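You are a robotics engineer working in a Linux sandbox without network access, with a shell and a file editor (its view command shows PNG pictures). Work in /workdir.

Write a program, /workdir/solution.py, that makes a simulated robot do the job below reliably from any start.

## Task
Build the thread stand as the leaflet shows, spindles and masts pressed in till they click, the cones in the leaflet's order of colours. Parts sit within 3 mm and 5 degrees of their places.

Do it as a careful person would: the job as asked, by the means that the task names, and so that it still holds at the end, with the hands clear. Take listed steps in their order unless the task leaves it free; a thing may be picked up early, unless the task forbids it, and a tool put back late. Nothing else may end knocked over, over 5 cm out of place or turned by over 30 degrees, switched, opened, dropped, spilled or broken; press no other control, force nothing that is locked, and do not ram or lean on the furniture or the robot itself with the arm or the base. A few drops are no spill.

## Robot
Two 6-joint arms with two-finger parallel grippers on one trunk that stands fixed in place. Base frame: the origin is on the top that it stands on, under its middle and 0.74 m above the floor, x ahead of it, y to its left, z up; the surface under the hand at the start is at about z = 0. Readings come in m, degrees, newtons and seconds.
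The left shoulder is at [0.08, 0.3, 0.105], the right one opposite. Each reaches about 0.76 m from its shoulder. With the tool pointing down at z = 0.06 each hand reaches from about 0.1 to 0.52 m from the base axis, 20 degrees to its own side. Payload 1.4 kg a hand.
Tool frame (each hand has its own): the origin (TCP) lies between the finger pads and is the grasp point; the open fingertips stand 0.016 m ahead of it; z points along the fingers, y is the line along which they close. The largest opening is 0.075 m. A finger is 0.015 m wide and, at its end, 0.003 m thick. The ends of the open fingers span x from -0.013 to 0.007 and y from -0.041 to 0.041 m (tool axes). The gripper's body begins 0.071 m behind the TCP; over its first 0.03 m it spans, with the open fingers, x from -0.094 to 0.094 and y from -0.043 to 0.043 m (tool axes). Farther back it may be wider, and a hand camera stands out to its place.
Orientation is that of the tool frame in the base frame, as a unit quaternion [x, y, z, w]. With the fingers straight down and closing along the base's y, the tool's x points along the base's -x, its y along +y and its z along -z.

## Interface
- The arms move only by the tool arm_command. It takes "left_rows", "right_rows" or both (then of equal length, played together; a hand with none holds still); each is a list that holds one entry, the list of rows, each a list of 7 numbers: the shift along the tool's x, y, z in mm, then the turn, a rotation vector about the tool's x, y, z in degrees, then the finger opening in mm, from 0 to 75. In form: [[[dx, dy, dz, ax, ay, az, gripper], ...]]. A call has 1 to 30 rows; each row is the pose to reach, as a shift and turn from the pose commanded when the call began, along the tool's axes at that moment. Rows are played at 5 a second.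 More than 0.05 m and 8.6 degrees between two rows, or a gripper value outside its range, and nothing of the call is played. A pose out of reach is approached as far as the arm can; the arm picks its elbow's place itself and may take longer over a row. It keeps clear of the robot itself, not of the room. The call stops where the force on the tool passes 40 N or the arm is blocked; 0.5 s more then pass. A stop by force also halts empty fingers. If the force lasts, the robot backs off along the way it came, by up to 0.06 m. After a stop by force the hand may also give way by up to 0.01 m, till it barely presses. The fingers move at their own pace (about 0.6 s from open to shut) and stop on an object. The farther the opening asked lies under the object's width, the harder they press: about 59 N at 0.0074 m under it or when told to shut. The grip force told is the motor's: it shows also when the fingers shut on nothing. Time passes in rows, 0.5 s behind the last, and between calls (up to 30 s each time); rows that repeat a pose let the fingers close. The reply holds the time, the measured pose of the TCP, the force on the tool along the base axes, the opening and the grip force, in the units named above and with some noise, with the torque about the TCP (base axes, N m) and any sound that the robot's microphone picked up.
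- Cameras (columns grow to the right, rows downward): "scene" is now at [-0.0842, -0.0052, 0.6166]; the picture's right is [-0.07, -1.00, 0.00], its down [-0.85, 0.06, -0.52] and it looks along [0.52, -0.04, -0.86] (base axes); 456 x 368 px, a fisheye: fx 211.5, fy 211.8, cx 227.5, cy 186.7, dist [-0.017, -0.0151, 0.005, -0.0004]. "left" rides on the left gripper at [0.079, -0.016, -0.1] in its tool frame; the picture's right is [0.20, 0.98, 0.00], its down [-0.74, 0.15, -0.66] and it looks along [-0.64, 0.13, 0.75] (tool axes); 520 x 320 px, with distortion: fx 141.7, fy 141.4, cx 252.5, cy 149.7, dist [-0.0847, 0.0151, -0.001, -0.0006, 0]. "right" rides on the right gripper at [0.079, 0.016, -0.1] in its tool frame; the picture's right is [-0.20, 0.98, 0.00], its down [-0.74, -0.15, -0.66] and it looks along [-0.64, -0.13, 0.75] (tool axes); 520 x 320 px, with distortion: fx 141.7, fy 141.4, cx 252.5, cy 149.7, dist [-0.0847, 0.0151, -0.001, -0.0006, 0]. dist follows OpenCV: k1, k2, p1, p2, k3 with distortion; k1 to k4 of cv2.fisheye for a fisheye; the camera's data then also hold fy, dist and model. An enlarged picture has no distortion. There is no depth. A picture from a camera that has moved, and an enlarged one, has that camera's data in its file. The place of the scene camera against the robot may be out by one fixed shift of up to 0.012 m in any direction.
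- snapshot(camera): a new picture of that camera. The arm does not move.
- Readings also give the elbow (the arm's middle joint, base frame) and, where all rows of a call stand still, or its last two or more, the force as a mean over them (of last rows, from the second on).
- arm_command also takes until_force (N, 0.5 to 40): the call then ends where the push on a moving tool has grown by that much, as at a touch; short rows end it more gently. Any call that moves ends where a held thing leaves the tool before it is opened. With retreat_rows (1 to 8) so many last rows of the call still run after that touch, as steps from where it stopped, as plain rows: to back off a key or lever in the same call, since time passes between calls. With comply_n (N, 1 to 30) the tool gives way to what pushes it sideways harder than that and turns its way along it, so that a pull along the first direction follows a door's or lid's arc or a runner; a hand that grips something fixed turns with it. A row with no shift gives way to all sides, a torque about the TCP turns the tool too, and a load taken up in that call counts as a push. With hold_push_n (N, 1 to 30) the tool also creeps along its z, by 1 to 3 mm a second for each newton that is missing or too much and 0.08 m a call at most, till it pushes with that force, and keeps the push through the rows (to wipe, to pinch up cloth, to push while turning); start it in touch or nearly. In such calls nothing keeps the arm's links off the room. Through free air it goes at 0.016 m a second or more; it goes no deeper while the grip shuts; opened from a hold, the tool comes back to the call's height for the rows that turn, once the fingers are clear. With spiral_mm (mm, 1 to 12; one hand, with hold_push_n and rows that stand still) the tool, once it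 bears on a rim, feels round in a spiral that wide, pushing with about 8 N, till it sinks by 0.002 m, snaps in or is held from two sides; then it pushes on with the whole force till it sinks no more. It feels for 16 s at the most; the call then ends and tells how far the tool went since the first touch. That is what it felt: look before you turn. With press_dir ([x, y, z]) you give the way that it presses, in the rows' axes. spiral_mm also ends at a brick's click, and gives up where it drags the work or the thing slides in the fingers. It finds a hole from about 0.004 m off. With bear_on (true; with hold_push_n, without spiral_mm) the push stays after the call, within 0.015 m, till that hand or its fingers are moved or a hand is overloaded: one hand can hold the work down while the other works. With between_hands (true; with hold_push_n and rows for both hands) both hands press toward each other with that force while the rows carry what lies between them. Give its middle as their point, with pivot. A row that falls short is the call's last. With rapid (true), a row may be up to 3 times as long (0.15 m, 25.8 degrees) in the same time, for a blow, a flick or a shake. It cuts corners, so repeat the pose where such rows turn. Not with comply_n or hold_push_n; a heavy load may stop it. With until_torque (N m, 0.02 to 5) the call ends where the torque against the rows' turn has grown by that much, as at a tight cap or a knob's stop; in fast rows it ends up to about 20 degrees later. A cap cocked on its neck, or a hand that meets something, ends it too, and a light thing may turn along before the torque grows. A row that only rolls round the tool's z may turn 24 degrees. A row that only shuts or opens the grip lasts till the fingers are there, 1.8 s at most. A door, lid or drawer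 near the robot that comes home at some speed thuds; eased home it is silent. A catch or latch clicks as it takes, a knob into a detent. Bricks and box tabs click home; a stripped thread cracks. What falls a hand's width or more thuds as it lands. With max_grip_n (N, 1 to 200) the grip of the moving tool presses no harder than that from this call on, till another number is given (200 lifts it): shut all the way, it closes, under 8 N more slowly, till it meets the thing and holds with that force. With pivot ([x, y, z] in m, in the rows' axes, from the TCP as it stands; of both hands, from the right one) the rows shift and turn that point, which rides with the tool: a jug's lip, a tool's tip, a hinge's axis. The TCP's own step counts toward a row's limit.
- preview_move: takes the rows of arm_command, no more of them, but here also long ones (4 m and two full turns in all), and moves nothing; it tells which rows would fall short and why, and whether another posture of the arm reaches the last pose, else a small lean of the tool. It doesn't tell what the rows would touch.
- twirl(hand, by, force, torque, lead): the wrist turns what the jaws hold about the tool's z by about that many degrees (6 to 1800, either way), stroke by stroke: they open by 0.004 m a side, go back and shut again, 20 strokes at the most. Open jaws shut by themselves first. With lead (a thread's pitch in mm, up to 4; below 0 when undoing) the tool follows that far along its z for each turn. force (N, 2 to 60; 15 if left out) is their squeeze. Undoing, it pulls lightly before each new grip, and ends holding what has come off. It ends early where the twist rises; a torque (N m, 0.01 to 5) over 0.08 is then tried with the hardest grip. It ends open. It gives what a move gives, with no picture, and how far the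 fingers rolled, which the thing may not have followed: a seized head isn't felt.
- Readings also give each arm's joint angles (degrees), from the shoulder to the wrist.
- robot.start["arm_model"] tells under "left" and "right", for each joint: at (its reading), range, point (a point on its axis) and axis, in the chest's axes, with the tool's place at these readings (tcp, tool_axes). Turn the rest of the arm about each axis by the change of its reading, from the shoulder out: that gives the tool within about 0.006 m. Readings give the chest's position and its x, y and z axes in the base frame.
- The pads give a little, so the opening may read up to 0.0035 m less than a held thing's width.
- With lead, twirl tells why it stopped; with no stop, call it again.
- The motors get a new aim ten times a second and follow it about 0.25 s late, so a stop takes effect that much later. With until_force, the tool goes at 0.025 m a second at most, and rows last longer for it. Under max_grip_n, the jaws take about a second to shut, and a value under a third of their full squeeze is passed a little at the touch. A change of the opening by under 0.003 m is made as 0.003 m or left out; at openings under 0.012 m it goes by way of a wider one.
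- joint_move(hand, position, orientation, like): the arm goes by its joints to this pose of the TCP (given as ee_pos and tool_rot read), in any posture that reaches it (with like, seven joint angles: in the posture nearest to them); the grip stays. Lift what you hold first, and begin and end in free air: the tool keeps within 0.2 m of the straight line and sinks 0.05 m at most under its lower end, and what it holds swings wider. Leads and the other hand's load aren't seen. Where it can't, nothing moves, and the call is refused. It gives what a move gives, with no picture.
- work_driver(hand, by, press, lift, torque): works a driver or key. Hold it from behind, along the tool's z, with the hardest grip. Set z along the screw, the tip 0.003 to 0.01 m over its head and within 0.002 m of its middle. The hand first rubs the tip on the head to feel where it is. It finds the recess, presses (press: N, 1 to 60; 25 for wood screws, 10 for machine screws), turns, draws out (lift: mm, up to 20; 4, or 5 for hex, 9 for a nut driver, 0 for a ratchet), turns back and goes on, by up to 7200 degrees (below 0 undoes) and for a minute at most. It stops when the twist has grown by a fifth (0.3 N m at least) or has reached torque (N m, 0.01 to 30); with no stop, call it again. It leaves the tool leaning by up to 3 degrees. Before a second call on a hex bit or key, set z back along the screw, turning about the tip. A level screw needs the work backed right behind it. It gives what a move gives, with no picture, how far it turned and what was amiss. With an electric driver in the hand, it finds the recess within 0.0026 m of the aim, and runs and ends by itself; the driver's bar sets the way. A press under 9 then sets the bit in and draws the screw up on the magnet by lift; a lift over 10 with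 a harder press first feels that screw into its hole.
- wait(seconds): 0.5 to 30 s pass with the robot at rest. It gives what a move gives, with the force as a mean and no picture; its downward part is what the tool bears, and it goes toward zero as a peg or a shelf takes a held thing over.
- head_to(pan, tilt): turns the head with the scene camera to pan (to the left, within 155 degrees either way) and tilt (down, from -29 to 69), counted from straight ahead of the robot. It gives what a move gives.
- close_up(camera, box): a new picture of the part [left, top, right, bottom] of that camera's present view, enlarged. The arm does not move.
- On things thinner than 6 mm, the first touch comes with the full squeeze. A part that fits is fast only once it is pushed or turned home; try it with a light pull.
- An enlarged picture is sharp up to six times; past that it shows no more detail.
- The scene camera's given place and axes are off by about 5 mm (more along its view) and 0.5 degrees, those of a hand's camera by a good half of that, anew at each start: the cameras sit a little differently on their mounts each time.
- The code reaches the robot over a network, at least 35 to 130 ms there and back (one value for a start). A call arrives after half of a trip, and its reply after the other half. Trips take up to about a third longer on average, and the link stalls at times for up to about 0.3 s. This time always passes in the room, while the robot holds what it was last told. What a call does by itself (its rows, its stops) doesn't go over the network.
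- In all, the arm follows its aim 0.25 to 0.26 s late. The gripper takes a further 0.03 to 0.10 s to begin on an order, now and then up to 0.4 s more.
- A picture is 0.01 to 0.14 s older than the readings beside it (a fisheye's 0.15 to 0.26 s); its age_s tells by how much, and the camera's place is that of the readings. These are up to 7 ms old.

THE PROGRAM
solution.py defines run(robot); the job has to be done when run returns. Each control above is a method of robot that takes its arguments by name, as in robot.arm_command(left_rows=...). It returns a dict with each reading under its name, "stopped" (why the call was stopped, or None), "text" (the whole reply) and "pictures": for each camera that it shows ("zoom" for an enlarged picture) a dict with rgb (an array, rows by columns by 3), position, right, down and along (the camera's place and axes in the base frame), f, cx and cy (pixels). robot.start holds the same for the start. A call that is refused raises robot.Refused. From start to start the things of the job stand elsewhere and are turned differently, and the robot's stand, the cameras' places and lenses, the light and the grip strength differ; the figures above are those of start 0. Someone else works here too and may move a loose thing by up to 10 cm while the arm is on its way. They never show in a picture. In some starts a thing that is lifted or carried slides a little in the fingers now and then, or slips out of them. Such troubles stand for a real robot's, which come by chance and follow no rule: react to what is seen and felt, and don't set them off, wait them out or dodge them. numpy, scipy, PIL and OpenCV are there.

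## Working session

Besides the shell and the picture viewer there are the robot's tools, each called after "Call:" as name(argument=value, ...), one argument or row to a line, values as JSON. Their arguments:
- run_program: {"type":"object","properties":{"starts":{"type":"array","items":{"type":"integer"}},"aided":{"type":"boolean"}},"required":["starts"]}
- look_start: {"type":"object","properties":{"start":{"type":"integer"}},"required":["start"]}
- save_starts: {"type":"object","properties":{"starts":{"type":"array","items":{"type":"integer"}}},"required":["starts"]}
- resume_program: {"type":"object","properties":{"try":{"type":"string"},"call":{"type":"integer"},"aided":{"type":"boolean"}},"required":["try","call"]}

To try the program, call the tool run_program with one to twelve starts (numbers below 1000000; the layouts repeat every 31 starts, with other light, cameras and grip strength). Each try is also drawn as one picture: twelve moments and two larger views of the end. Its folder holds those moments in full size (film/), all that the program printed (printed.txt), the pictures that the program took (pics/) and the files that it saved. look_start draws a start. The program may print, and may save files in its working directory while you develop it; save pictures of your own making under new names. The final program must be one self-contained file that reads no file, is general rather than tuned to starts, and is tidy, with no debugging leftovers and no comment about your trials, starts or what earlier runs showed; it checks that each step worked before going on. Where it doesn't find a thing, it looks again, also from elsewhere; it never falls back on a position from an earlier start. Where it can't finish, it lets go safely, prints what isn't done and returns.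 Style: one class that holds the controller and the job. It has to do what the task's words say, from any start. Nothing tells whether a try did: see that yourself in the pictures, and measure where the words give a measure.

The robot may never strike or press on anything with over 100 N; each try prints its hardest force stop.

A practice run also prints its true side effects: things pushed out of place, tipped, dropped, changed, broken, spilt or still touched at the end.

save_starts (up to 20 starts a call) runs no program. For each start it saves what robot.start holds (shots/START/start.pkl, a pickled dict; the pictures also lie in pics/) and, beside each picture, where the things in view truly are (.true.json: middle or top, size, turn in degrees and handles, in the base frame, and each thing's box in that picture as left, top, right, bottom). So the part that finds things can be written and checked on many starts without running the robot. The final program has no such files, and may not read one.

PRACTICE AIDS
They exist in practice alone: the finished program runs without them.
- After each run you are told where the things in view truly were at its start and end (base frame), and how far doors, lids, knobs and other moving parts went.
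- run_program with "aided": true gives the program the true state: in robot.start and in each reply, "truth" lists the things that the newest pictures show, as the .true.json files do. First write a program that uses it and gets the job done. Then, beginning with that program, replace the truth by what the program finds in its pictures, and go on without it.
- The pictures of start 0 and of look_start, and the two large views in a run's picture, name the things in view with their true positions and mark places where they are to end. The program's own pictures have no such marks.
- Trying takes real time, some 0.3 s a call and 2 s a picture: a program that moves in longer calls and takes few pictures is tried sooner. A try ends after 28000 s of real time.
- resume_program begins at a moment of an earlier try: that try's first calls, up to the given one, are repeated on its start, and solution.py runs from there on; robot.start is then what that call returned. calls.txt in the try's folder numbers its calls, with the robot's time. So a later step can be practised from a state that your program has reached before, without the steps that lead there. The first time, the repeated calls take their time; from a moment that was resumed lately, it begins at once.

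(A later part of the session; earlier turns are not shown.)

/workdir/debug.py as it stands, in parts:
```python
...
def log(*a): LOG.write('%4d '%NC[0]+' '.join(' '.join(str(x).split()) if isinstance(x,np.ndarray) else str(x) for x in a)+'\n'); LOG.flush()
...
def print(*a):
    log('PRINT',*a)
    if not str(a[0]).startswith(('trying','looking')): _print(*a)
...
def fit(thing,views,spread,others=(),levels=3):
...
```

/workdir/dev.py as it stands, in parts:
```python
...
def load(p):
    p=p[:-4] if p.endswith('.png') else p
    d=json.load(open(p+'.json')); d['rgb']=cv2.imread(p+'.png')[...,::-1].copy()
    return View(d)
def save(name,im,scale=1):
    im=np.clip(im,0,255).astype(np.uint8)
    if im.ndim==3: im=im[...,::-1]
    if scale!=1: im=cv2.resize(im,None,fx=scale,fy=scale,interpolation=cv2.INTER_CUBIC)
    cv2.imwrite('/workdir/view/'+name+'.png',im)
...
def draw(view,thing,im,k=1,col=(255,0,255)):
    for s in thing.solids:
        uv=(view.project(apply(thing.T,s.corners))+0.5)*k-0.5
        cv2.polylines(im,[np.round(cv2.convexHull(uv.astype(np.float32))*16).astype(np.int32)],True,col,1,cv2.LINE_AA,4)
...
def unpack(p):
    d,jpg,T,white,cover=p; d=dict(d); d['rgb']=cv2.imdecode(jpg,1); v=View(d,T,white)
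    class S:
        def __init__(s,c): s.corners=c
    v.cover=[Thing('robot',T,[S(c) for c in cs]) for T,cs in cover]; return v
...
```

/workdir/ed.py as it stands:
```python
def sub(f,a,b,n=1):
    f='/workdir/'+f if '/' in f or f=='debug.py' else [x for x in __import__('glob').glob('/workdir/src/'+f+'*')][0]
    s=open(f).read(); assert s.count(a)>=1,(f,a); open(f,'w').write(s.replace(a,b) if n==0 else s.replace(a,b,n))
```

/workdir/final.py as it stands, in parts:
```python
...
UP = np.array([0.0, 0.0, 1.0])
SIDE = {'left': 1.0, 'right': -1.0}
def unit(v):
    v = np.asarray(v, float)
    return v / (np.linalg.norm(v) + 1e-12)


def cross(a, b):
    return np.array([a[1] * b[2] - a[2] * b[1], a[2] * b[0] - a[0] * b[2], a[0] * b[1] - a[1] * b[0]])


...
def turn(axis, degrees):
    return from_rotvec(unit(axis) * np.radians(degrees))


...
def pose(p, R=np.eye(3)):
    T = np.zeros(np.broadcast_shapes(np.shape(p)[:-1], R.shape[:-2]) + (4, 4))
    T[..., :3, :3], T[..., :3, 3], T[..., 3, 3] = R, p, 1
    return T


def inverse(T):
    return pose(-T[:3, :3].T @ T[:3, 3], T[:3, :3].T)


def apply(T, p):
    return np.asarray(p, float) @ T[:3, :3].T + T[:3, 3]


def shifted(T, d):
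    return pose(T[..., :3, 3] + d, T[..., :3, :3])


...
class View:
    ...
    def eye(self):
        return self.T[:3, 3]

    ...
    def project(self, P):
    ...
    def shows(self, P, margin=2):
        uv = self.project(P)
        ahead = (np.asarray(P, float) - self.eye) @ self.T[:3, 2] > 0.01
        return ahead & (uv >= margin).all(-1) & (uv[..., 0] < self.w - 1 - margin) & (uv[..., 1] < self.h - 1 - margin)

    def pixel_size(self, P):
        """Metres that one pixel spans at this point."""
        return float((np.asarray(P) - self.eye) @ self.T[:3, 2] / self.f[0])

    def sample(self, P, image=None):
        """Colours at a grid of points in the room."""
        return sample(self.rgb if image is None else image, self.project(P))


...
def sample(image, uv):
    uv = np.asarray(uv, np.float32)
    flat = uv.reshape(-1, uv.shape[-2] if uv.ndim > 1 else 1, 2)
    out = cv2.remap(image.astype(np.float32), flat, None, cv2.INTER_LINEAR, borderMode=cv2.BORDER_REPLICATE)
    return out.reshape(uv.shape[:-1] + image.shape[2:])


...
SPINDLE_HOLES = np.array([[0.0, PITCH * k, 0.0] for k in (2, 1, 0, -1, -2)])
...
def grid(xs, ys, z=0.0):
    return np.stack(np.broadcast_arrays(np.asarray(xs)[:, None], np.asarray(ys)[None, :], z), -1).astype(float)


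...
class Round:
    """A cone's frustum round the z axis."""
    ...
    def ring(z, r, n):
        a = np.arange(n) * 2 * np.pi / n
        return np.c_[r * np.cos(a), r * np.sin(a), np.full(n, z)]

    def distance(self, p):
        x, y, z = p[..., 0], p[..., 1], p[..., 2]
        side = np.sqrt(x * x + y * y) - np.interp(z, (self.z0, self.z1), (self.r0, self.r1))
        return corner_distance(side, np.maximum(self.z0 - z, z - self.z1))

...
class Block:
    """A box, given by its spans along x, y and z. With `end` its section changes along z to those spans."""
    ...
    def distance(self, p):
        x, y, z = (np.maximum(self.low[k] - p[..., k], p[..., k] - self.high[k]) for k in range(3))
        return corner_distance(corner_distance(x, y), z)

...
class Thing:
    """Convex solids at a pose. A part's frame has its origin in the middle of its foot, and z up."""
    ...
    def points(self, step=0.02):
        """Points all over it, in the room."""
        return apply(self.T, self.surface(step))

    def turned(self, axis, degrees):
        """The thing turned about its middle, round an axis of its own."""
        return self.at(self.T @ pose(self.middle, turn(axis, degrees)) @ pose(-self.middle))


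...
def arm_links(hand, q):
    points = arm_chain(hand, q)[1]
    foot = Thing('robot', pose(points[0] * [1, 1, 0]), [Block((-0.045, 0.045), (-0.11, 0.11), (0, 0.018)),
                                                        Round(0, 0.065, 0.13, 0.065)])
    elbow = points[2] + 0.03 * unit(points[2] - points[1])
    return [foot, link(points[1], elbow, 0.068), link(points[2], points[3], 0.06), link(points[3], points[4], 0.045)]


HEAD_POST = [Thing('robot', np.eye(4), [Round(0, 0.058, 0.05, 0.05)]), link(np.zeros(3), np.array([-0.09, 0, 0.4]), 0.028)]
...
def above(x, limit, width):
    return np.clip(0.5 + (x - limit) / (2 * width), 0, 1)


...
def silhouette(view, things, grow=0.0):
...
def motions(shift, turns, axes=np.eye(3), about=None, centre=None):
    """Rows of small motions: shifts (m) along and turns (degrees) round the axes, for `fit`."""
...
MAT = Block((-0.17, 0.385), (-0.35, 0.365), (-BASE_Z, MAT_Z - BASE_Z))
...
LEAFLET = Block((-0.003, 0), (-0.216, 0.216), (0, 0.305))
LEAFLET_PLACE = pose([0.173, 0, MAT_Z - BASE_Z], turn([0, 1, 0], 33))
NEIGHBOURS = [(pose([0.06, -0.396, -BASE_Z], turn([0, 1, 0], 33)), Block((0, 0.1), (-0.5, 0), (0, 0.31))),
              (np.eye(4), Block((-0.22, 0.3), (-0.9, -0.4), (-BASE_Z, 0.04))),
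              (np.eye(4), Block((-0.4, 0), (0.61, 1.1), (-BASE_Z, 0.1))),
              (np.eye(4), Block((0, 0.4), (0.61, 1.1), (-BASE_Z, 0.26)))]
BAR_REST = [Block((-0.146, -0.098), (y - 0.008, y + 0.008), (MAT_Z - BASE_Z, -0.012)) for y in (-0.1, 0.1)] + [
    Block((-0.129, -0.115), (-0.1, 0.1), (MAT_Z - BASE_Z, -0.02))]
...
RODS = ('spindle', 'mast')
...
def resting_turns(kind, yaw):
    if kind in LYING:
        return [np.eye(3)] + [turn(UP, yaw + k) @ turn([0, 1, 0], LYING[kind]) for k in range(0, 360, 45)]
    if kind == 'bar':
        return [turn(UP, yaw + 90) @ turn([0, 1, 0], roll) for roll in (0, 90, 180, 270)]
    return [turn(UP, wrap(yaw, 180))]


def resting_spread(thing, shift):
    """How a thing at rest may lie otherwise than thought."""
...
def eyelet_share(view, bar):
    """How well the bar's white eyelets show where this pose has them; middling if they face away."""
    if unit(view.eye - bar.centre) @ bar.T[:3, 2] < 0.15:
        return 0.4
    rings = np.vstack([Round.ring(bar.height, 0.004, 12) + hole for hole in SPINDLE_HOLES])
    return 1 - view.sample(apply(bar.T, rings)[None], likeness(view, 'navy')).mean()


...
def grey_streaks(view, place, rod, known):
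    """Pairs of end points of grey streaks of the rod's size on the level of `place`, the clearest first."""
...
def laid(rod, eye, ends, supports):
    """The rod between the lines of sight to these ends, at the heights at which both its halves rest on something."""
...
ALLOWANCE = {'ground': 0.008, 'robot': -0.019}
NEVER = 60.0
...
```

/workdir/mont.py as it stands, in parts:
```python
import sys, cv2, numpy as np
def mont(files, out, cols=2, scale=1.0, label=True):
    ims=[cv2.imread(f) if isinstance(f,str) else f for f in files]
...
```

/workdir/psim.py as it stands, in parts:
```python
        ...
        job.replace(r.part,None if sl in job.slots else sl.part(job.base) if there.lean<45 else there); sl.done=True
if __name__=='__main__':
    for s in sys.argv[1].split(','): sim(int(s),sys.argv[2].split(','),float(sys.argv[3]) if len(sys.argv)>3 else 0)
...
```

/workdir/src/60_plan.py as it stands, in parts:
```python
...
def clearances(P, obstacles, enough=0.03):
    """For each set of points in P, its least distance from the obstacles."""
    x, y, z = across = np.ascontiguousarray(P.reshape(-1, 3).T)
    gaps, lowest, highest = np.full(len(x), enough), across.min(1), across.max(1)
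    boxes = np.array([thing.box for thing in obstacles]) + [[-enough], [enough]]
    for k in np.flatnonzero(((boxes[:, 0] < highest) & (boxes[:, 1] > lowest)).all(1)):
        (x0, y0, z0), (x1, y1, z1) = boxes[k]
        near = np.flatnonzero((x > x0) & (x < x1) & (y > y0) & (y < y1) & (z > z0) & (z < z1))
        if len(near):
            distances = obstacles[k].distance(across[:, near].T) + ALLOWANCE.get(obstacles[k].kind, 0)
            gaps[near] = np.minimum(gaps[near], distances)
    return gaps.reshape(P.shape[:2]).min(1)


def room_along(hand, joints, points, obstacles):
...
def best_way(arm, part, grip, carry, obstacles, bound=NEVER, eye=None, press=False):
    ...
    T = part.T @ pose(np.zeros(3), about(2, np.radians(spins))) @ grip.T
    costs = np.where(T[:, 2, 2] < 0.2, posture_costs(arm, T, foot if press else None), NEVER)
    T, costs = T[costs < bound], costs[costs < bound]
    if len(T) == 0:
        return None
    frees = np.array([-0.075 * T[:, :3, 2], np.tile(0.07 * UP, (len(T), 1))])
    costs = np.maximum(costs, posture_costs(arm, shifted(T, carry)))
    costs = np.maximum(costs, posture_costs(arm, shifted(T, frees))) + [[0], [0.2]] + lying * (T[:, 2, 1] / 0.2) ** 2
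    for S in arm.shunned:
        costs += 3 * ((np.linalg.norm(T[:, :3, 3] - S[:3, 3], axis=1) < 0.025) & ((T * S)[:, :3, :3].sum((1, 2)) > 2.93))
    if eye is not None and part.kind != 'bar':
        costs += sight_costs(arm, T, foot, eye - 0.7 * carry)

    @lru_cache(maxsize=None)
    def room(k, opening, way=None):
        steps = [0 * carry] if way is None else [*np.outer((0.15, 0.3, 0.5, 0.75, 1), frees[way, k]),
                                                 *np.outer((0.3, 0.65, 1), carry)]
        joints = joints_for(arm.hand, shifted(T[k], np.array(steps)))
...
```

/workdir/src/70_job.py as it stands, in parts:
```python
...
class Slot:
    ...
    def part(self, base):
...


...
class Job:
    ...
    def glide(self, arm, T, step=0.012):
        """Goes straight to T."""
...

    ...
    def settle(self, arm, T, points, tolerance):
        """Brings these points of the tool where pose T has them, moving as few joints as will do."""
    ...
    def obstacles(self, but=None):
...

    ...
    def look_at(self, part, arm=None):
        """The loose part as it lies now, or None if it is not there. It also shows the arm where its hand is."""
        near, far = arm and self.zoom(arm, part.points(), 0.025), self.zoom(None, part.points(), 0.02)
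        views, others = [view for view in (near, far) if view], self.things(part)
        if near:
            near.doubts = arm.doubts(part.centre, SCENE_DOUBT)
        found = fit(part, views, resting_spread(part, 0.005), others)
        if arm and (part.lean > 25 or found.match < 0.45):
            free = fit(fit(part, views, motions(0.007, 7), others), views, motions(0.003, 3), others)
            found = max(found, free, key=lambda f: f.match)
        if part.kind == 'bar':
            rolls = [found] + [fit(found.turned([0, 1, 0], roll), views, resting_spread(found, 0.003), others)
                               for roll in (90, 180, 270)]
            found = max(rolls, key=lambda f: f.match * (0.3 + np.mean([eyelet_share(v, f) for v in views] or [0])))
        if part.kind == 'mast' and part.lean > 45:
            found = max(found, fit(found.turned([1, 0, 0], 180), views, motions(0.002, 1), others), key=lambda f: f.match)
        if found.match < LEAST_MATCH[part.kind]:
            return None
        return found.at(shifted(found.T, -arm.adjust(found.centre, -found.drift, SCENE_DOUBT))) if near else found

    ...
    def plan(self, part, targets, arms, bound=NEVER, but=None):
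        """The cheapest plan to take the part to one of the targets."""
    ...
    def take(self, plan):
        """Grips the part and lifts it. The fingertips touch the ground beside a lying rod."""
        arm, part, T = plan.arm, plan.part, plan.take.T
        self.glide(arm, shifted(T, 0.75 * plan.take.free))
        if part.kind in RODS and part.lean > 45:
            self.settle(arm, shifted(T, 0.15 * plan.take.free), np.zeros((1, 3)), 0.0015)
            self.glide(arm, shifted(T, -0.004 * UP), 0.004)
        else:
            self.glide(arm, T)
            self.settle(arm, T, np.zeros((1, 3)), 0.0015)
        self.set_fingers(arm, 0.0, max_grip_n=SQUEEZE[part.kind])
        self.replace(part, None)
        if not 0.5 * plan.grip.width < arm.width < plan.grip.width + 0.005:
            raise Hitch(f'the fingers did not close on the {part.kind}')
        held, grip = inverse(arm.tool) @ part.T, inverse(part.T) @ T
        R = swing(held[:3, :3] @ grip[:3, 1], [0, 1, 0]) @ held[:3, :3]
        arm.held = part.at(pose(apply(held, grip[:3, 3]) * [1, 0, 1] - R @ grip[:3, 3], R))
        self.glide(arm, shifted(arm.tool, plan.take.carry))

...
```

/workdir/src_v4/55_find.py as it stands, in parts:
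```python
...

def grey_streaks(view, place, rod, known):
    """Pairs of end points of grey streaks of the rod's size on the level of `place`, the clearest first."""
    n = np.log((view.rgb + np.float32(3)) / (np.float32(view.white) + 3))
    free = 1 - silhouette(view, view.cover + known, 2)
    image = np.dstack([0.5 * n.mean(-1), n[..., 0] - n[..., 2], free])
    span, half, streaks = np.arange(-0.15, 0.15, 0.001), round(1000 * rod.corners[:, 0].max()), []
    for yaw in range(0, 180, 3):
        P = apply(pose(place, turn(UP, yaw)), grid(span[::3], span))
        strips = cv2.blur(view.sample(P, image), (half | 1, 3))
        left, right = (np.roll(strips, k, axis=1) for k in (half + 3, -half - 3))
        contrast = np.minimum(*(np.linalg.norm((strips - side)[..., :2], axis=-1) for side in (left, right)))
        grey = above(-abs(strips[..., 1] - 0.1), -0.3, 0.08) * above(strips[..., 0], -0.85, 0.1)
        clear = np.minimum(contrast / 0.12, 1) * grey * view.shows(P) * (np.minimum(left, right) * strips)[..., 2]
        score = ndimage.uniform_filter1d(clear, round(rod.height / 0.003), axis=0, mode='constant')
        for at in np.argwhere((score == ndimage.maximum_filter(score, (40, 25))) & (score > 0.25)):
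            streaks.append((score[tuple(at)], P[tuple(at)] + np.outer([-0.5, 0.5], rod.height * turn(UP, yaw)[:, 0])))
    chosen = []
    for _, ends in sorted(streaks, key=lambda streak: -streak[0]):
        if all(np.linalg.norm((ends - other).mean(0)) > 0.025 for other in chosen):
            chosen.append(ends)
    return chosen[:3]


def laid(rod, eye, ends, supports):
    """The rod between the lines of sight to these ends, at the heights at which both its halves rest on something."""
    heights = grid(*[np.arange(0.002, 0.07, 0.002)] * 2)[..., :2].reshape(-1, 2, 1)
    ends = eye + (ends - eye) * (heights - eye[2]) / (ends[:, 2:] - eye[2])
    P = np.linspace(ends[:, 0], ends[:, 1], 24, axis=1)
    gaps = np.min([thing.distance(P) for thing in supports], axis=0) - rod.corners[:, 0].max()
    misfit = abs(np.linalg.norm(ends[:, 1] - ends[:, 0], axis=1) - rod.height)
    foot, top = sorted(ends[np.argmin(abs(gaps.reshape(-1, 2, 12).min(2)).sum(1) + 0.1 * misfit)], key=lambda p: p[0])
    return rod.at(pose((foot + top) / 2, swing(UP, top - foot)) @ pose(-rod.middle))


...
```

```bash
cd /workdir && python3 - <<'E'
from ed import sub
sub('60','''            distances = obstacles[k].distance(across[:, near].T) + ALLOWANCE.get(obstacles[k].kind, 0)
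            gaps[near] = np.minimum(gaps[near], distances)
''','''            distances = obstacles[k].distance(across[:, near].T)
            if obstacles[k].kind == 'ground':
                distances = np.minimum(distances, 3 * distances)
            gaps[near] = np.minimum(gaps[near], distances + ALLOWANCE.get(obstacles[k].kind, 0))
''')
sub('60','''    for S in arm.shunned:
''','''    costs[1, abs(T[:, 2, 1]) > 0.3] = NEVER
    for S in arm.shunned:
''')
sub('70','''        self.glide(arm, shifted(T, 0.75 * plan.take.free))
        if part.kind''','''        for share in (0.75, 0.15):
            self.glide(arm, shifted(T, share * plan.take.free))
        if part.kind''')
sub('70','''            self.glide(arm, T)
            self.settle(arm, T, np.zeros((1, 3)), 0.0015)''','''            self.glide(arm, T, 0.005)
            self.settle(arm, T, np.zeros((1, 3)), 0.0015)''')
sub('70','''            rolls = [found] + [fit(found.turned([0, 1, 0], roll), views, resting_spread(found, 0.003), others)
                               for roll in (90, 180, 270)]
            found = max(rolls, key=lambda f: f.match * (0.3 + np.mean([eyelet_share(v, f) for v in views] or [0])))
''','''            rolled = fit(found.turned([0, 1, 0], np.copysign(90, found.T[2, 0])), views, resting_spread(found, 0.003), others)
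            found = max(found, rolled, key=lambda f: f.match * (0.3 + np.mean([eyelet_share(v, f) for v in views] or [0])))
''')
sub('55','for roll in (0, 90, 180, 270)]','for roll in (0, 90)]')
sub('55','''    """How well the bar's white eyelets show where this pose has them; middling if they face away."""
    if unit(view.eye - bar.centre) @ bar.T[:3, 2] < 0.15:
        return 0.4
    rings = np.vstack([Round.ring(bar.height, 0.004, 12) + hole for hole in SPINDLE_HOLES])
''','''    """How well the white eyelets, which are alike on both faces, show where this pose of the bar has them."""
    facing = unit(view.eye - bar.centre) @ bar.T[:3, 2]
    if abs(facing) < 0.15:
        return 0.4
    rings = np.vstack([Round.ring(bar.height * (facing > 0), 0.004, 12) + hole for hole in SPINDLE_HOLES])
''')
E
cat t23.py; cat x_rods.py; cat dev.py
```

```text
from dev import *
import time
for s in map(int,sys.argv[1].split(',')):
    d,base,camT=survey_log(s); bv=View(d['base'],camT); white=white_of(bv,base)
    out=[]
    for k in [k for k in d if k.startswith('tile')]:
        v=View(d[k],camT,white); place=v.at_height(np.array([v.w/2,v.h/2]),0.012)
        if OWN_AREA.distance(apply(inverse(base),place))>0.02: continue
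        known=[Thing('leaflet',base@LEAFLET_PLACE,[LEAFLET]),Thing('rest',base,BAR_REST)]+HEAD_POST+[Thing('leaflet', base @ T, [block]) for T, block in NEIGHBOURS]
        sup=[Thing('ground', np.eye(4), [Block((-0.3, 1), (-1, 1), (-0.2, 0))]),Thing('ground', base, [MAT]),Thing('base',base)]
        for kind in RODS:
            rod=Thing(kind,np.eye(4)); t=time.time()
            for ends in grey_streaks(v,place,rod,known):
                g=laid(rod,v.eye,ends,sup); f=fit(g,[v],motions([0.002,0.002,0.012],[1.5,1.5,0],g.T[:3,:3]),known,2)
                if f.match>0.42: out.append('%s %s m%.2f s%.2f'%(kind[0],(apply(inverse(base),f.centre)*1000).round(),f.match,f.seen))
    print(s,'%.1fs'%(time.time()-t),'; '.join(out))

Job.search_rods=lambda s,arm:None
import re
START=int((re.findall(r'start(\d+)',os.getcwd()) or [-1])[-1]); log('cwd',os.getcwd(),START)
def scatter(s):
    rng=np.random.default_rng(int(time.time())%1000+os.getpid()); arm=s.arms[0]
    for k in range(7):
        with forgiving():
            s.track_base(); kind='spindle' if k<5 else 'mast'
            plan=s.choose([sl for sl in s.slots if sl.kind==kind and not sl.done][:1]); arm=plan.arm
            plan=s.approach(plan); s.take(plan)
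            p=[rng.uniform(-0.2,0.08),rng.uniform(-0.2,0.25),0.13 if k<5 else 0.16]
            T=pose(apply(s.bench,p),tool_axes(heading(apply(s.bench,p)-arm_foot(arm.hand))+rng.uniform(-30,30),angle_between(arm.tool[:3,2],-UP)+8))
            s.travel(arm,tool_pose(arm.hand,raised(arm.hand,T,0))); arm.held=None
            s.set_fingers(arm,0.04); s.call('wait',seconds=2)
        s.stand_clear(arm)
    s.call('wait',seconds=5); s.track_base(); out=[]
    def tiles(arm):
        for place in apply(s.bench,TILES):
            v=(arm is None or np.linalg.norm(place-arm.tool[:3,3])<0.38) and s.zoom(arm,[place],0.13)
            if v: out.append((arm and arm.hand,pack(v),place,s.robot.truth))
    tiles(None); truth=s.robot.snapshot(camera='scene').get('truth')
    for hand,x,y,yaw in LOOKOUTS[1::2]:
        arm,other=sorted(s.arms,key=lambda a:a.hand!=hand); s.park(other); s.hover(arm,[x,y,0.21],yaw,25); tiles(arm)
    pickle.dump((out,truth,s.base,s.bench,s.to_true,[(t.kind,t.colour,t.T) for t in s.loose+[s.rack]]),open('rods.pkl','wb'))
_build=Job.build
SAMPLE=[np.array(p) for p in [[0.3969, 0.2949, 0.1131], [0.395, 0.2982, 0.1131], [0.3985, 0.2949, 0.1149], [0.398, 0.2953, 0.1101]]]
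Job.build=lambda s: scatter(s) if any(np.linalg.norm(p-s.robot.start['left_ee_pos'])<0.0003 for p in SAMPLE) else _build(s)
import glob,json,pickle,sys,os
for f in sorted(glob.glob('/workdir/src/[1-6]*.py')): exec(compile(open(f).read(),f,'exec'))
from mont import mont
np.set_printoptions(precision=4,suppress=True,linewidth=200)
def load(p):
    p=p[:-4] if p.endswith('.png') else p
    d=json.load(open(p+'.json')); d['rgb']=cv2.imread(p+'.png')[...,::-1].copy()
    return View(d)
def save(name,im,scale=1):
    im=np.clip(im,0,255).astype(np.uint8)
    if im.ndim==3: im=im[...,::-1]
    if scale!=1: im=cv2.resize(im,None,fx=scale,fy=scale,interpolation=cv2.INTER_CUBIC)
    cv2.imwrite('/workdir/view/'+name+'.png',im)
def last(k=1): return sorted(glob.glob('/workdir/runs/*'))[-k]
def survey_log(s,run='008'):
    d=pickle.load(open(f'/workdir/runs/{run}_start{s}/log.pkl','rb'))
    t=[t for t in d['truth'] if t['name']=='stand base'][0]
    base=pose([*t['centre'][:2],0.03],turn(UP,t['yaw']+90))@pose([0.0095,0,0])
    g=sight_base(View(d['base']),base,0.04)
    return d,base,g.view.T
def draw(view,thing,im,k=1,col=(255,0,255)):
    for s in thing.solids:
        uv=(view.project(apply(thing.T,s.corners))+0.5)*k-0.5
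        cv2.polylines(im,[np.round(cv2.convexHull(uv.astype(np.float32))*16).astype(np.int32)],True,col,1,cv2.LINE_AA,4)
def crop(view,things,k=4,pad=10,size=None,lines=True):
    im=cv2.resize(view.rgb,None,fx=k,fy=k,interpolation=cv2.INTER_CUBIC)
    if lines:
        for t in things: draw(view,t,im,k)
    uv=view.project(things[0].outline); lo=np.maximum((uv.min(0)-pad)*k,0).astype(int); hi=((uv.max(0)+pad)*k).astype(int)
    return im[lo[1]:hi[1],lo[0]:hi[0],::-1].copy()
def picname(run,call):
    """file of the picture that call number `call` of the run took"""
    names=[l.split()[-1] for l in open(f'/workdir/runs/{run}/calls.txt') if l[:1].isdigit()]
    k=sum(n in('close_up','snapshot') for n in names[:call])
    return sorted(glob.glob(f'/workdir/runs/{run}/pics/*.png'),key=lambda f:int(f.split('/')[-1].split('_')[0]))[3:][k-1]
def pics(run,calls,cols=2,scale=1.0): mont([picname(run,c) for c in calls],'/workdir/view/m.png',cols,scale)
def unpack(p):
    d,jpg,T,white,cover=p; d=dict(d); d['rgb']=cv2.imdecode(jpg,1); v=View(d,T,white)
    class S:
        def __init__(s,c): s.corners=c
    v.cover=[Thing('robot',T,[S(c) for c in cs]) for T,cs in cover]; return v
def fitfile(run,call):
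    f=sorted(glob.glob(f'/workdir/runs/{run}/dbg/{call:04d}_*.pkl'))
    out=[]
    for p in f:
        th,spread,others,views=pickle.load(open(p,'rb')); mk=lambda L:[Thing(k,T,colour=c) for k,c,T in L if k in SHAPES]
        out.append((mk(th),spread,mk(others),[unpack(v) for v in views]))
    return out
def regcases(run,which='False'):
    L=open(f'/workdir/runs/{run}/log.txt').read().split('\n'); base=None
    for l in L:
        w=l.replace('[',' ').replace(']',' ').split()
        if len(w)>1 and w[1]=='base': base=pose(np.array(w[2:5],float)/1000,turn(UP,float(w[5])))
        if len(w)>2 and w[1]=='track' and w[2]!='FAILED': base=nudged(base,np.array([float(w[2]),float(w[3]),0,0,0,float(w[4])])/1000)
        if len(w)>2 and w[1]=='reg' and w[2]==which:
            n=int(w[0]); F=fitfile(run,n+2)
            if F and len(F[0][3])==2:
                v=F[0][3][0]; p=load(picname(run,n))
                if np.allclose(p.data['position'],v.data['position'],atol=3e-4): yield n,View(p.data,v.T,v.white),base,F[0][0][0]
```

```bash
cd /workdir && cat src/20_view.py && cat > t31.py <<'E'
from dev import *
np.set_printoptions(precision=0)
for s in (2,3,6,8):
    out,truth,base,bench,to_true,loose=pickle.load(open(f'runs/015_start{s}/rods.pkl','rb'))
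    seen={}
    for h,p,place,tr in out:
        for t in tr or []:
            if t['name'] in RODS: seen.setdefault((t['name'],tuple(np.round(t['centre'],2))),[t,set()])[1].add(h)
    print('start',s,len(out),[ (h,p[0]['f'].__round__()) for h,p,_,_ in out][:3], unpack(out[0][1]).rgb.shape)
    for k,(t,hs) in seen.items():
        print('  ',t['name'],apply(inverse(bench)@inverse(to_true),np.array(t['centre']))*1000,t['tilt'],t['yaw'],hs)
print(t)
E
python3 t31.py
```

```text
# ---------------------------------------------------------------- pictures

class View:
    """A picture with its camera. The pose T has the picture's right, down and along as its axes."""

    def __init__(self, data, T=None, white=None):
        self.data, self.white = data, white
        self.cover, self.maps, self.doubts = [], {}, np.zeros((3, 3))
        self.rgb = np.ascontiguousarray(data['rgb'][..., :3])
        self.h, self.w = self.rgb.shape[:2]
        self.T = camera_pose(data) if T is None else T
        self.f = np.array([data['f'], data.get('fy', data['f'])], float)
        self.c = np.array([data['cx'], data['cy']], float)
        self.dist = None if data.get('dist') is None else np.asarray(data['dist'], float)
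        self.fisheye = data.get('model') == 'fisheye'

    @property
    def eye(self):
        return self.T[:3, 3]

    def moved(self, T):
        return View(self.data, T, self.white)

    def project(self, P):
        q = (np.asarray(P, float) - self.eye) @ self.T[:3, :3]
        z = np.maximum(q[..., 2:], 1e-4)
        n = q[..., :2] / z
        if self.dist is not None:
            r2 = (n * n).sum(-1, keepdims=True)
            k = self.dist
            if self.fisheye:
                r = np.sqrt(r2) + 1e-12
                t = np.arctan(r)
                n = n / r * t * (1 + k[0] * t ** 2 + k[1] * t ** 4 + k[2] * t ** 6 + k[3] * t ** 8)
            else:
                x, y = n[..., :1], n[..., 1:]
                skew = np.concatenate([2 * k[2] * x * y + k[3] * (r2 + 2 * x * x),
                                       k[2] * (r2 + 2 * y * y) + 2 * k[3] * x * y], -1)
                n = n * (1 + k[0] * r2 + k[1] * r2 ** 2 + k[4] * r2 ** 3) + skew
        return n * self.f + self.c

    def rays(self, uv):
        uv = np.asarray(uv, float)
        n = (uv - self.c) / self.f
        if self.dist is not None:
            flat, K = n.reshape(-1, 1, 2), np.eye(3)
            if self.fisheye:
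                n = cv2.fisheye.undistortPoints(flat, K, self.dist)
            else:
                n = cv2.undistortPointsIter(flat, K, self.dist, None, None, (cv2.TERM_CRITERIA_COUNT, 30, 0))
            n = n.reshape(uv.shape)
        d = np.concatenate([n, np.ones_like(n[..., :1])], -1) @ self.T[:3, :3].T
        return d / np.linalg.norm(d, axis=-1, keepdims=True)

    def on_plane(self, uv, point, normal=UP):
        d = self.rays(uv)
        return self.eye + d * (((np.asarray(point) - self.eye) @ normal) / (d @ normal))[..., None]

    def at_height(self, uv, z):
        return self.on_plane(uv, [0, 0, z])

    def shows(self, P, margin=2):
        uv = self.project(P)
        ahead = (np.asarray(P, float) - self.eye) @ self.T[:3, 2] > 0.01
        return ahead & (uv >= margin).all(-1) & (uv[..., 0] < self.w - 1 - margin) & (uv[..., 1] < self.h - 1 - margin)

    def pixel_size(self, P):
        """Metres that one pixel spans at this point."""
        return float((np.asarray(P) - self.eye) @ self.T[:3, 2] / self.f[0])

    def sample(self, P, image=None):
        """Colours at a grid of points in the room."""
        return sample(self.rgb if image is None else image, self.project(P))


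def camera_pose(data):
    u, _, vt = np.linalg.svd(np.array([data['right'], data['down'], data['along']], float).T)
    return pose(data['position'], u @ vt)


def sample(image, uv):
    uv = np.asarray(uv, np.float32)
    flat = uv.reshape(-1, uv.shape[-2] if uv.ndim > 1 else 1, 2)
    out = cv2.remap(image.astype(np.float32), flat, None, cv2.INTER_LINEAR, borderMode=cv2.BORDER_REPLICATE)
    return out.reshape(uv.shape[:-1] + image.shape[2:])
start 2 34 [(None, 1049), (None, 1060), (None, 1030)] (456, 456, 3)
   spindle [-250.  233.  -27.] 90 122.0 {None, 'left', 'right'}
   spindle [-91. -12.  -9.] 76 154.0 {None, 'left', 'right'}
   spindle [-322.   68.  -27.] 90 -23.0 {None, 'left', 'right'}
   mast [-184.  -22.   -8.] 104 106.0 {None, 'left', 'right'}
   spindle [ 39. -61.   3.] 90 -102.0 {None}
   spindle [42. 69.  3.] 90 -66.0 {None, 'left', 'right'}
start 3 34 [(None, 1048), (None, 1058), (None, 1031)] (456, 456, 3)
   spindle [ -23. -143.    3.] 90 78.0 {None, 'left', 'right'}
   spindle [-28. 208.  -8.] 75 -13.0 {None, 'left', 'right'}
   spindle [-160.   19.  -21.] 90 -23.0 {None, 'left', 'right'}
   spindle [ 44. -30.   3.] 90 -71.0 {None, 'left', 'right'}
start 6 34 [(None, 1030), (None, 1057), (None, 1026)] (456, 456, 3)
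   spindle [-26.  76.   3.] 90 116.0 {None, 'left', 'right'}
   spindle [-17. 200.  -7.] 73 144.0 {None, 'left', 'right'}
   spindle [-502.  -41. -767.] 90 -159.0 {None, 'left', 'right'}
   spindle [-120.  -51.  -14.] 81 84.0 {None, 'left', 'right'}
   spindle [-131.   58.  -17.] 94 -47.0 {None}
start 8 34 [(None, 1052), (None, 1074), (None, 1042)] (456, 456, 3)
   spindle [-112.  191.  -21.] 90 -52.0 {None, 'left', 'right'}
   spindle [-214. -163.  -24.] 94 73.0 {None, 'left', 'right'}
   spindle [-16. 116.   3.] 90 162.0 {None, 'left', 'right'}
   mast [-297.  131.  -24.] 90 17.0 {None}
   spindle [-238.   60.  -27.] 90 -49.0 {None, 'left', 'right'}
   spindle [ 70.  24. -21.] 90 -19.0 {None, 'left', 'right'}
{'name': 'spindle', 'centre': [0.423, -0.078, 0.009], 'size': [0.006, 0.006, 0.101], 'yaw': -19.0, 'tilt': 90, 'foot_top_z': [0.005, 0.013]}
```

```bash
cd /workdir && cat > t32.py <<'E'
from dev import *
ims=[]
for s in (2,3,6,8):
    out,truth,base,bench,to_true,loose=pickle.load(open(f'runs/015_start{s}/rods.pkl','rb'))
    seen={}
    for h,p,place,tr in out:
        for t in tr or []:
            if t['name'] in RODS and t['centre'][2]>-0.1: seen.setdefault((t['name'],tuple(np.round(t['centre'],2))),t)
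    for t in seen.values():
        c=apply(inverse(to_true),np.array(t['centre']))
        best=None
        for h,p,place,tr in out:
            v=unpack(p)
            if h is None and v.shows(c):
                d=np.linalg.norm(v.project(c)-[v.w/2,v.h/2])
                if best is None or d<best[0]: best=(d,v)
        v=best[1]; uv=v.project(c)
        ims.append(cv2.getRectSubPix(v.rgb,(200,200),tuple(map(float,uv))))
while len(ims)%5: ims.append(ims[0]*0)
save('m',np.vstack([np.hstack(ims[k:k+5]) for k in range(0,len(ims),5)]))
E
python3 t32.py
```

```text
(no output)
```

View /workdir/view/m.png

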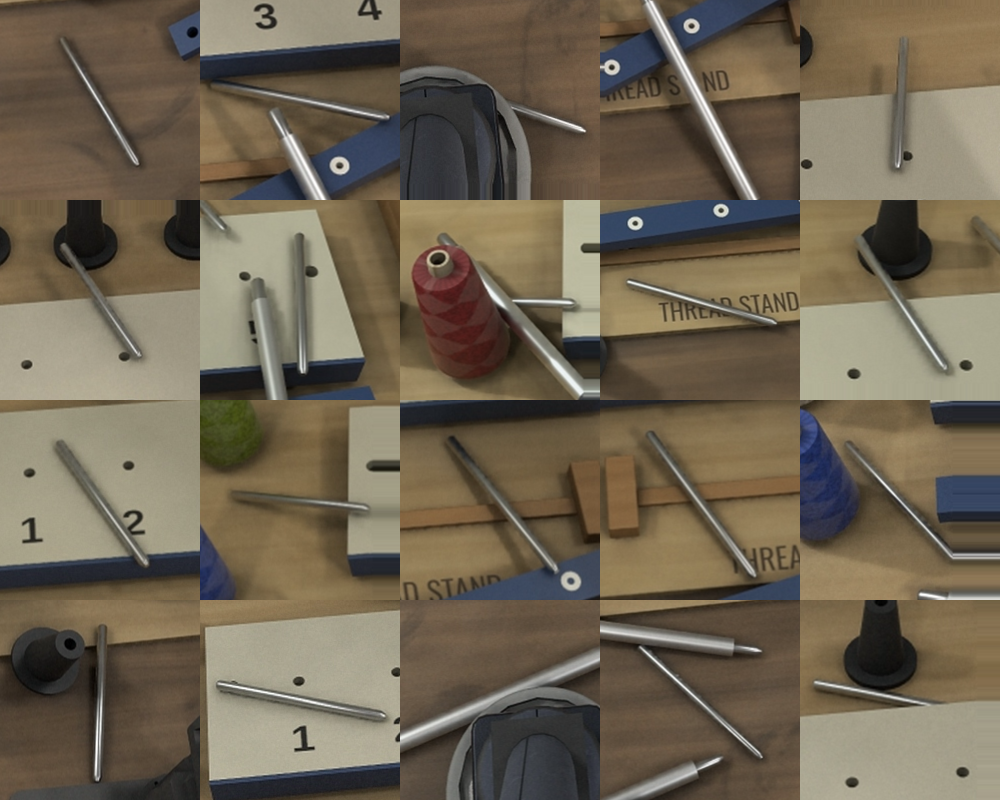

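```bash
cd /workdir && cat > t33.py <<'E'
from dev import *
import time
def cases():
    for s in (2,3,6,8):
        out,truth,base,bench,to_true,loose=pickle.load(open(f'runs/015_start{s}/rods.pkl','rb'))
        seen={}
        for h,p,place,tr in out:
            for t in tr or []:
                if t['name'] in RODS and t['centre'][2]>-0.1: seen.setdefault((t['name'],tuple(np.round(t['centre'],2))),t)
        rods=[(t['name'],apply(inverse(to_true),np.array(t['centre'])),t['yaw']) for t in seen.values()]
        fix=HEAD_POST+[arm_links(hand, np.array([98.0, 12.0, 55.0, 80.0, 0.0, 0.0]))[0] for hand in SIDE]+[Thing('ground', np.eye(4), [Block((-0.3, 1), (-1, 1), (-0.2, 0))]),
                          Thing('ground', bench, [MAT]), Thing('rest', bench, BAR_REST),Thing('leaflet', bench @ LEAFLET_PLACE, [LEAFLET])]+[Thing('leaflet', bench @ T, [block]) for T, block in NEIGHBOURS]
        obst=fix+[Thing('base',base)]+[Thing(k,T,colour=c) for k,c,T in loose]
        yield s,[(h,unpack(p),place) for h,p,place,tr in out],rods,obst,bench
if __name__=='__main__':
  R=[]
  for s,tiles,rods,obst,bench in cases():
    known=[t for t in obst if t.kind not in('ground','base','rack')]
    print(s,[(k,(apply(inverse(bench),c)*1000).round()) for k,c,y in rods],[t.kind for t in obst if t.kind in RODS])
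    for n,(h,v,place) in enumerate(tiles):
        if h: continue
        for kind in RODS:
            rod=Thing(kind,np.eye(4))
            for ends in grey_streaks(v,place,rod,known):
                g=laid(rod,v.eye,ends,obst); f=fit(g,[v],motions([0.002,0.002,0.012],[1.5,1.5,0],g.T[:3,:3]),known,2)
                e,k=min((np.linalg.norm(c-f.centre),k) for k,c,y in rods)
                if f.match>0.4: R.append((s,n,kind,f.match,f.seen,e,k,f.T))
  pickle.dump(R,open('/tmp/R.pkl','wb'))
  ims=[]
  T={s:tiles for s,tiles,*_ in cases()}
  R.sort(key=lambda r:-r[3]*r[4]**0.5)
  for s,n,kind,m,sn,e,k,Tt in R[:48]:
      v=T[s][n][1]; th=Thing(kind,Tt); im=v.rgb.copy(); draw(v,th,im,1,(0,255,0) if e<0.012 and k==kind else (255,0,255))
      im=cv2.resize(cv2.getRectSubPix(im,(240,240),tuple(map(float,v.project(th.centre)))),(130,130),interpolation=cv2.INTER_AREA)
      cv2.putText(im,'%.2f %.2f %d'%(m,sn,e*1000),(2,12),0,0.4,(255,255,0)); ims.append(im)
  save('m',np.vstack([np.hstack(ims[k:k+8]) for k in range(0,len(ims),8)]))
E
time python3 t33.py
```

```text
2 [('spindle', array([-250.,  233.,  -27.])), ('spindle', array([-91., -12.,  -9.])), ('spindle', array([-322.,   68.,  -27.])), ('mast', array([-184.,  -22.,   -8.])), ('spindle', array([ 39., -61.,   3.])), ('spindle', array([42., 69.,  3.]))] []
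3 [('spindle', array([ -23., -143.,    3.])), ('spindle', array([-28., 208.,  -8.])), ('spindle', array([-160.,   19.,  -21.])), ('spindle', array([ 44., -30.,   3.]))] []
6 [('spindle', array([-26.,  76.,   3.])), ('spindle', array([-17., 200.,  -7.])), ('spindle', array([-120.,  -51.,  -14.])), ('spindle', array([-131.,   58.,  -17.]))] []
8 [('spindle', array([-112.,  191.,  -21.])), ('spindle', array([-214., -163.,  -24.])), ('spindle', array([-16., 116.,   3.])), ('mast', array([-297.,  131.,  -24.])), ('spindle', array([-238.,   60.,  -27.])), ('spindle', array([ 70.,  24., -21.]))] []
real	1m15.935s
user	1m26.210s
sys	0m0.715s
```

View /workdir/view/m.png

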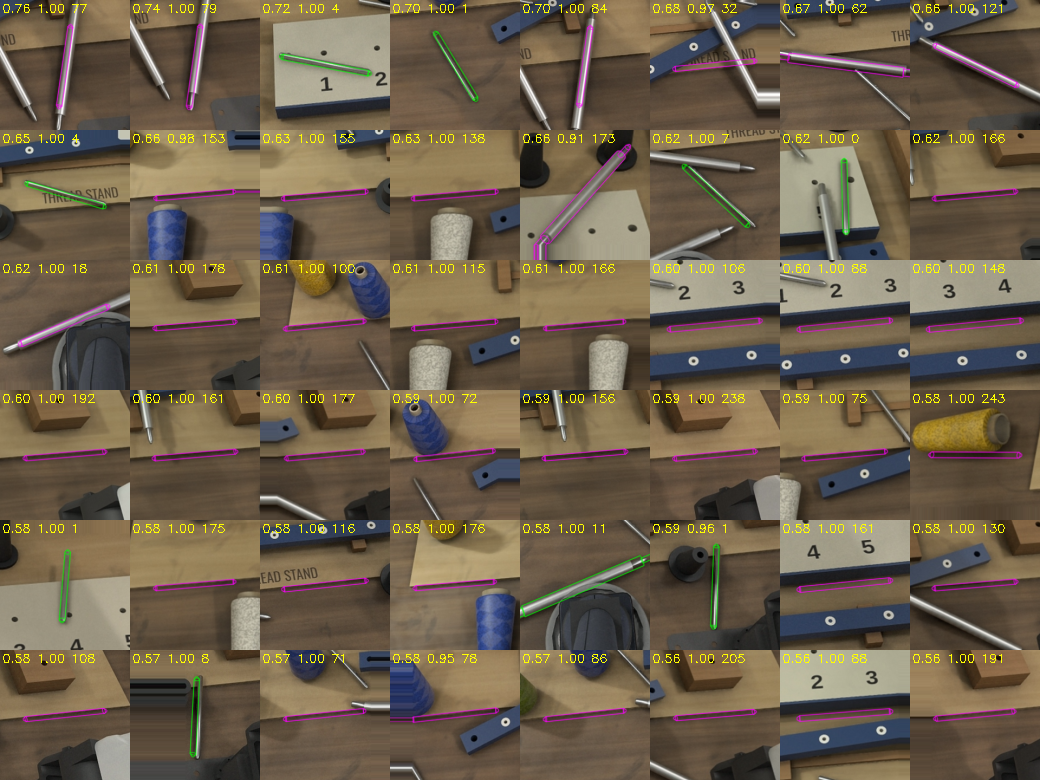

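```bash
cd /workdir && cat > t34.py <<'E'
from t33 import *
np.set_printoptions(precision=2,linewidth=220)
R=pickle.load(open('/tmp/R.pkl','rb')); T={s:tiles for s,tiles,*_ in cases()}
R.sort(key=lambda r:-r[3]*r[4]**0.5)
nf=0
for s,n,kind,m,sn,e,k,Tt in R:
    tp=e<0.012 and k==kind
    if not tp:
        nf+=1
        if nf%12: continue
    v=T[s][n][1]; th=Thing(kind,Tt); r=th.corners[:,0].max()
    ax=Tt[:3,2]; side=unit(cross(ax,v.eye-th.centre))
    P=th.centre+np.linspace(-0.4,0.4,30)[:,None,None]*th.height*ax+np.linspace(-2,2,13)[None,:,None]*r*side
    rgb=np.median(v.sample(P),0); nn=np.log((rgb+3)/(v.white+3))
    print('TP' if tp else 'fp',kind[0],'%.2f'%m,'L',' '.join('%3d'%x for x in nn.mean(-1)*-100),' C',' '.join('%3d'%x for x in (nn[:,0]-nn[:,2])*100))
E
python3 t34.py
```

```text
TP s 0.72 L  12  15  21  34  69  51  51  37 -23  18  55  11   5  C   0   0   1   0   4  -1  -3  -8 -14 -11  -2  -2   0
TP s 0.70 L  93  99  83  23 -15  61  80 105 107  92  81  74  71  C  16  12   2 -11 -16 -10  -1  12  17  18  17  18  20
TP s 0.65 L  54  43  47  57  77  83  85  52 -20  23  71  60  44  C  30  30  28  28  31  31  18   0 -12 -11   4  14  25
TP s 0.62 L  72  73  75  78  84  92  98 108  83  11 -24  55  79  C  22  23  22  22  21  21  18  17   0 -11 -14 -11  -1
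TP s 0.62 L  24  34  44  50  46  41  53  63  71  52  41  37  26  C   0   2   2   0   0  -5  -6  -4   0   1   2   1   0
fp s 0.62 L  85  71  48  15 -14 -18  -2   4  26  49  67  81 150  C  17   7  -2 -10 -13 -14 -14 -14 -13  -8  -3   5  16
fp s 0.59 L  89  95  97 102 107 124 139 143 154  77  35  38  37  C  29  28  25  25  24  26  29  36  59  32  25  30  30
TP s 0.58 L  28  33  41  53  63  53  46  48  50  58  56  49  47  C   4   4  13   8   4  -2  -5  -5  -3  12   8  16  19
TP m 0.58 L  73  76  83  78  33  -4  -1  28  70 127 141 115 100  C  23  23  23  12  -8 -12 -14 -13  -1  17  16   7   5
TP s 0.59 L 107 114 137 149 151 118  74  45  31  37  87 112 110  C  20  20  25  28  29   8   0 -11 -13  -9   9  18  21
TP s 0.57 L  99 104 100 106 121 134 142 146 119  59  48  20  45  C  22  23  20  19  23  23  27  25  12  -6 -13 -12  -9
fp s 0.57 L  20  20  13  48 108 105 105  92  80  74  72  71  70  C  29  27  22  29  47  32  27  23  20  21  22  22  23
TP s 0.56 L  77  83  81  75  74  73  68  58  50  58  54  46  43  C  35  34  32  31  29  21   7  -4  -2  21  23  34  34
TP s 0.56 L  26  28  37  47  60  59  53  47  53  60  60  50  46  C   1   3  10  19   8   0  -5  -7  -5  10   8  15  14
fp s 0.54 L  74  58  33 -15 -24 -10   1  26  46  50  93 101  92  C   5  -3  -8 -12 -14 -13 -12  -9  -4   1  15  22  22
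TP m 0.54 L 116  87  50   0 -14 -42  37  87  94  88  84  79  76  C   0   7  -4 -13 -16 -17  -6  12  18  17  19  19  20
fp s 0.52 L  47  51  56  61  64  69  77  97 114 124 138 135 130  C  30  29  31  31  32  30  30  33  25   5 -24 -39 -43
fp m 0.51 L  82  83  82  85  89  93  99 110 142  78  47  48  45  C  24  23  24  24  22  19  18  17  36  28  26  26  21
fp s 0.50 L  81  82  81  83  85  87  93 104 117  61  28  29  28  C  28  29  27  28  28  27  26  26  39  29  26  31  31
fp m 0.57 L  72  68  68  71  75  80  86  97 107  51  24  27  28  C  26  25  26  25  24  23  20  21  33  28  26  28  28
fp m 0.55 L  81  78  78  83  86  92  99 118 125  77  32  34  34  C  29  28  28  28  28  27  26  25  35  36  28  29  29
fp s 0.47 L  58  58  58  58  56  52  51  52  58  31  12  14  14  C  36  33  34  32  32  29  30  29  28  11   2   0   0
fp s 0.47 L  56  57  59  59  60  61  63  64  61  99 169 149 143  C  38  37  38  37  37  34  37  39  32  35  60  40  37
fp m 0.46 L  63  64  63  66  74  81  94 107  93  46  32  36  37  C  24  23  24  22  22  22  18  24  31  30  27  29  28
fp s 0.45 L   7   7   6  23  49  44  44  45  48  50  51  50  51  C   1   0   1   9  27  30  30  31  32  32  34  34  36
fp m 0.46 L  83  87 104  67  27  27  27  26  26  26  26  26  26  C  28  28  28  31  30  31  30  30  30  30  30  32  31
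fp m 0.43 L  92  99 112  72  41  43  41  41  42  42  42  43  43  C  31  32  31  35  36  36  37  37  38  37  37  38  36
fp m 0.42 L 122 129 121 114 103  96  87  86  85  81  79  79  79  C -51 -38   2  22  24  26  23  23  25  24  23  22  24
fp m 0.41 L  54  55  54  53  54  54  51  49  51  32  12  13  13  C  37  35  34  33  33  33  32  29  29  13   1   1   1
fp m 0.41 L  44  43  41  38  37  40  42  42  47  28   6   7   7  C  35  36  34  33  32  36  35  34  34  15   0   0   0
fp s 0.44 L 100 100  98  95  91  84  75  66  59  51  47  45  44  C  31  30  30  29  29  27  25  23  22  20  20  21  22
```

```bash
cd /workdir && python3 - <<'E'
from ed import sub
s=open('src/55_find.py').read()
a=s.index('def grey_streaks'); b=s.index('def laid')
s=s[:a]+'''def steel_streaks(view, place, rod, known):
    """Streaks of the rod's size on the level of `place` that are cooler in colour than the wood or the paint on
    both their sides: the score of each, and its end points."""
    n = np.log((view.rgb + np.float32(3)) / (np.float32(view.white) + 3))
    image = np.dstack([n.mean(-1), n[..., 0] - n[..., 2], 1 - silhouette(view, view.cover + known, 2)])
    span, half, streaks = np.arange(-0.17, 0.17, 0.001), round(1000 * rod.corners[:, 0].max()), []
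    for yaw in range(0, 180, 3):
        P = apply(pose(place, turn(UP, yaw)), grid(span[::3], span))
        light, warmth, free = cv2.split(cv2.blur(view.sample(P, image), (half | 1, 3)))
        sides = np.minimum(*(np.roll(warmth, k, axis=1) for k in (half + 3, -half - 3)))
        steel = above(sides - warmth, 0.04, 0.03) * above(-abs(warmth + 0.08), -0.13, 0.04) * above(light, -0.95, 0.15)
        shown = free * view.shows(P)
        score = ndimage.uniform_filter1d(steel * shown + 0.1 * (1 - shown), round(rod.height / 0.003), axis=0, mode='constant')
        for at in np.argwhere((score == ndimage.maximum_filter(score, (40, 25))) & (score > 0.3)):
            streaks.append((score[tuple(at)], P[tuple(at)] + np.outer([-0.5, 0.5], rod.height * turn(UP, yaw)[:, 0])))
    chosen = []
    for score, ends in sorted(streaks, key=lambda streak: -streak[0]):
        if all(np.linalg.norm((ends - other).mean(0)) > 0.3 * rod.height for _, other in chosen):
            chosen.append((score, ends))
    return chosen[:3]


'''+s[b:]
open('src/55_find.py','w').write(s)
E
cat > t35.py <<'E'
from t33 import *
hand=sys.argv[1]=='h'
R=[];T={}
for s,tiles,rods,obst,bench in cases():
    known=[t for t in obst if t.kind not in('ground','base','rack')]; T[s]=tiles; F=[]
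    for n,(h,v,place) in enumerate(tiles):
        if bool(h)!=hand: continue
        for kind in RODS:
            rod=Thing(kind,np.eye(4))
            for sc,ends in steel_streaks(v,place,rod,known):
                g=laid(rod,v.eye,ends,obst); f=fit(g,[v],motions([0.002,0.002,0.012],[1.5,1.5,0],g.T[:3,:3]),known,2)
                e,k=min((np.linalg.norm(c-f.centre),k) for k,c,y in rods)
                F.append((s,n,kind,f.match,f.seen,e,k,f.T,sc,f.centre,h))
    F.sort(key=lambda r:-r[8]*r[3]); G=[]
    for r in F:
        if all(np.linalg.norm(r[9]-o[9])>0.04 or o[10]!=r[10] for o in G): G.append(r)
    R+=G
ims=[]
R.sort(key=lambda r:-r[8]*r[3]); print(len(R))
for s,n,kind,m,sn,e,k,Tt,sc,c,h in R[:48]:
      v=T[s][n][1]; th=Thing(kind,Tt); im=v.rgb.copy(); draw(v,th,im,1,(0,255,0) if kind=='spindle' else (255,0,255)); w=int(1.4*th.height/v.pixel_size(c))
      im=cv2.resize(cv2.getRectSubPix(im,(w,w),tuple(map(float,np.clip(v.project(th.centre),0,[v.w-1,v.h-1])))),(130,130),interpolation=cv2.INTER_AREA)
      cv2.putText(im,'%d %.2f %.2f %d'%(s,sc,m,e*1000),(2,12),0,0.4,(255,255,0)); ims.append(im)
while len(ims)%8: ims.append(ims[0]*0)
save('m',np.vstack([np.hstack(ims[k:k+8]) for k in range(0,len(ims),8)]))
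E
time python3 t35.py s
```

```text
46
real	0m48.265s
user	0m50.962s
sys	0m0.429s
```

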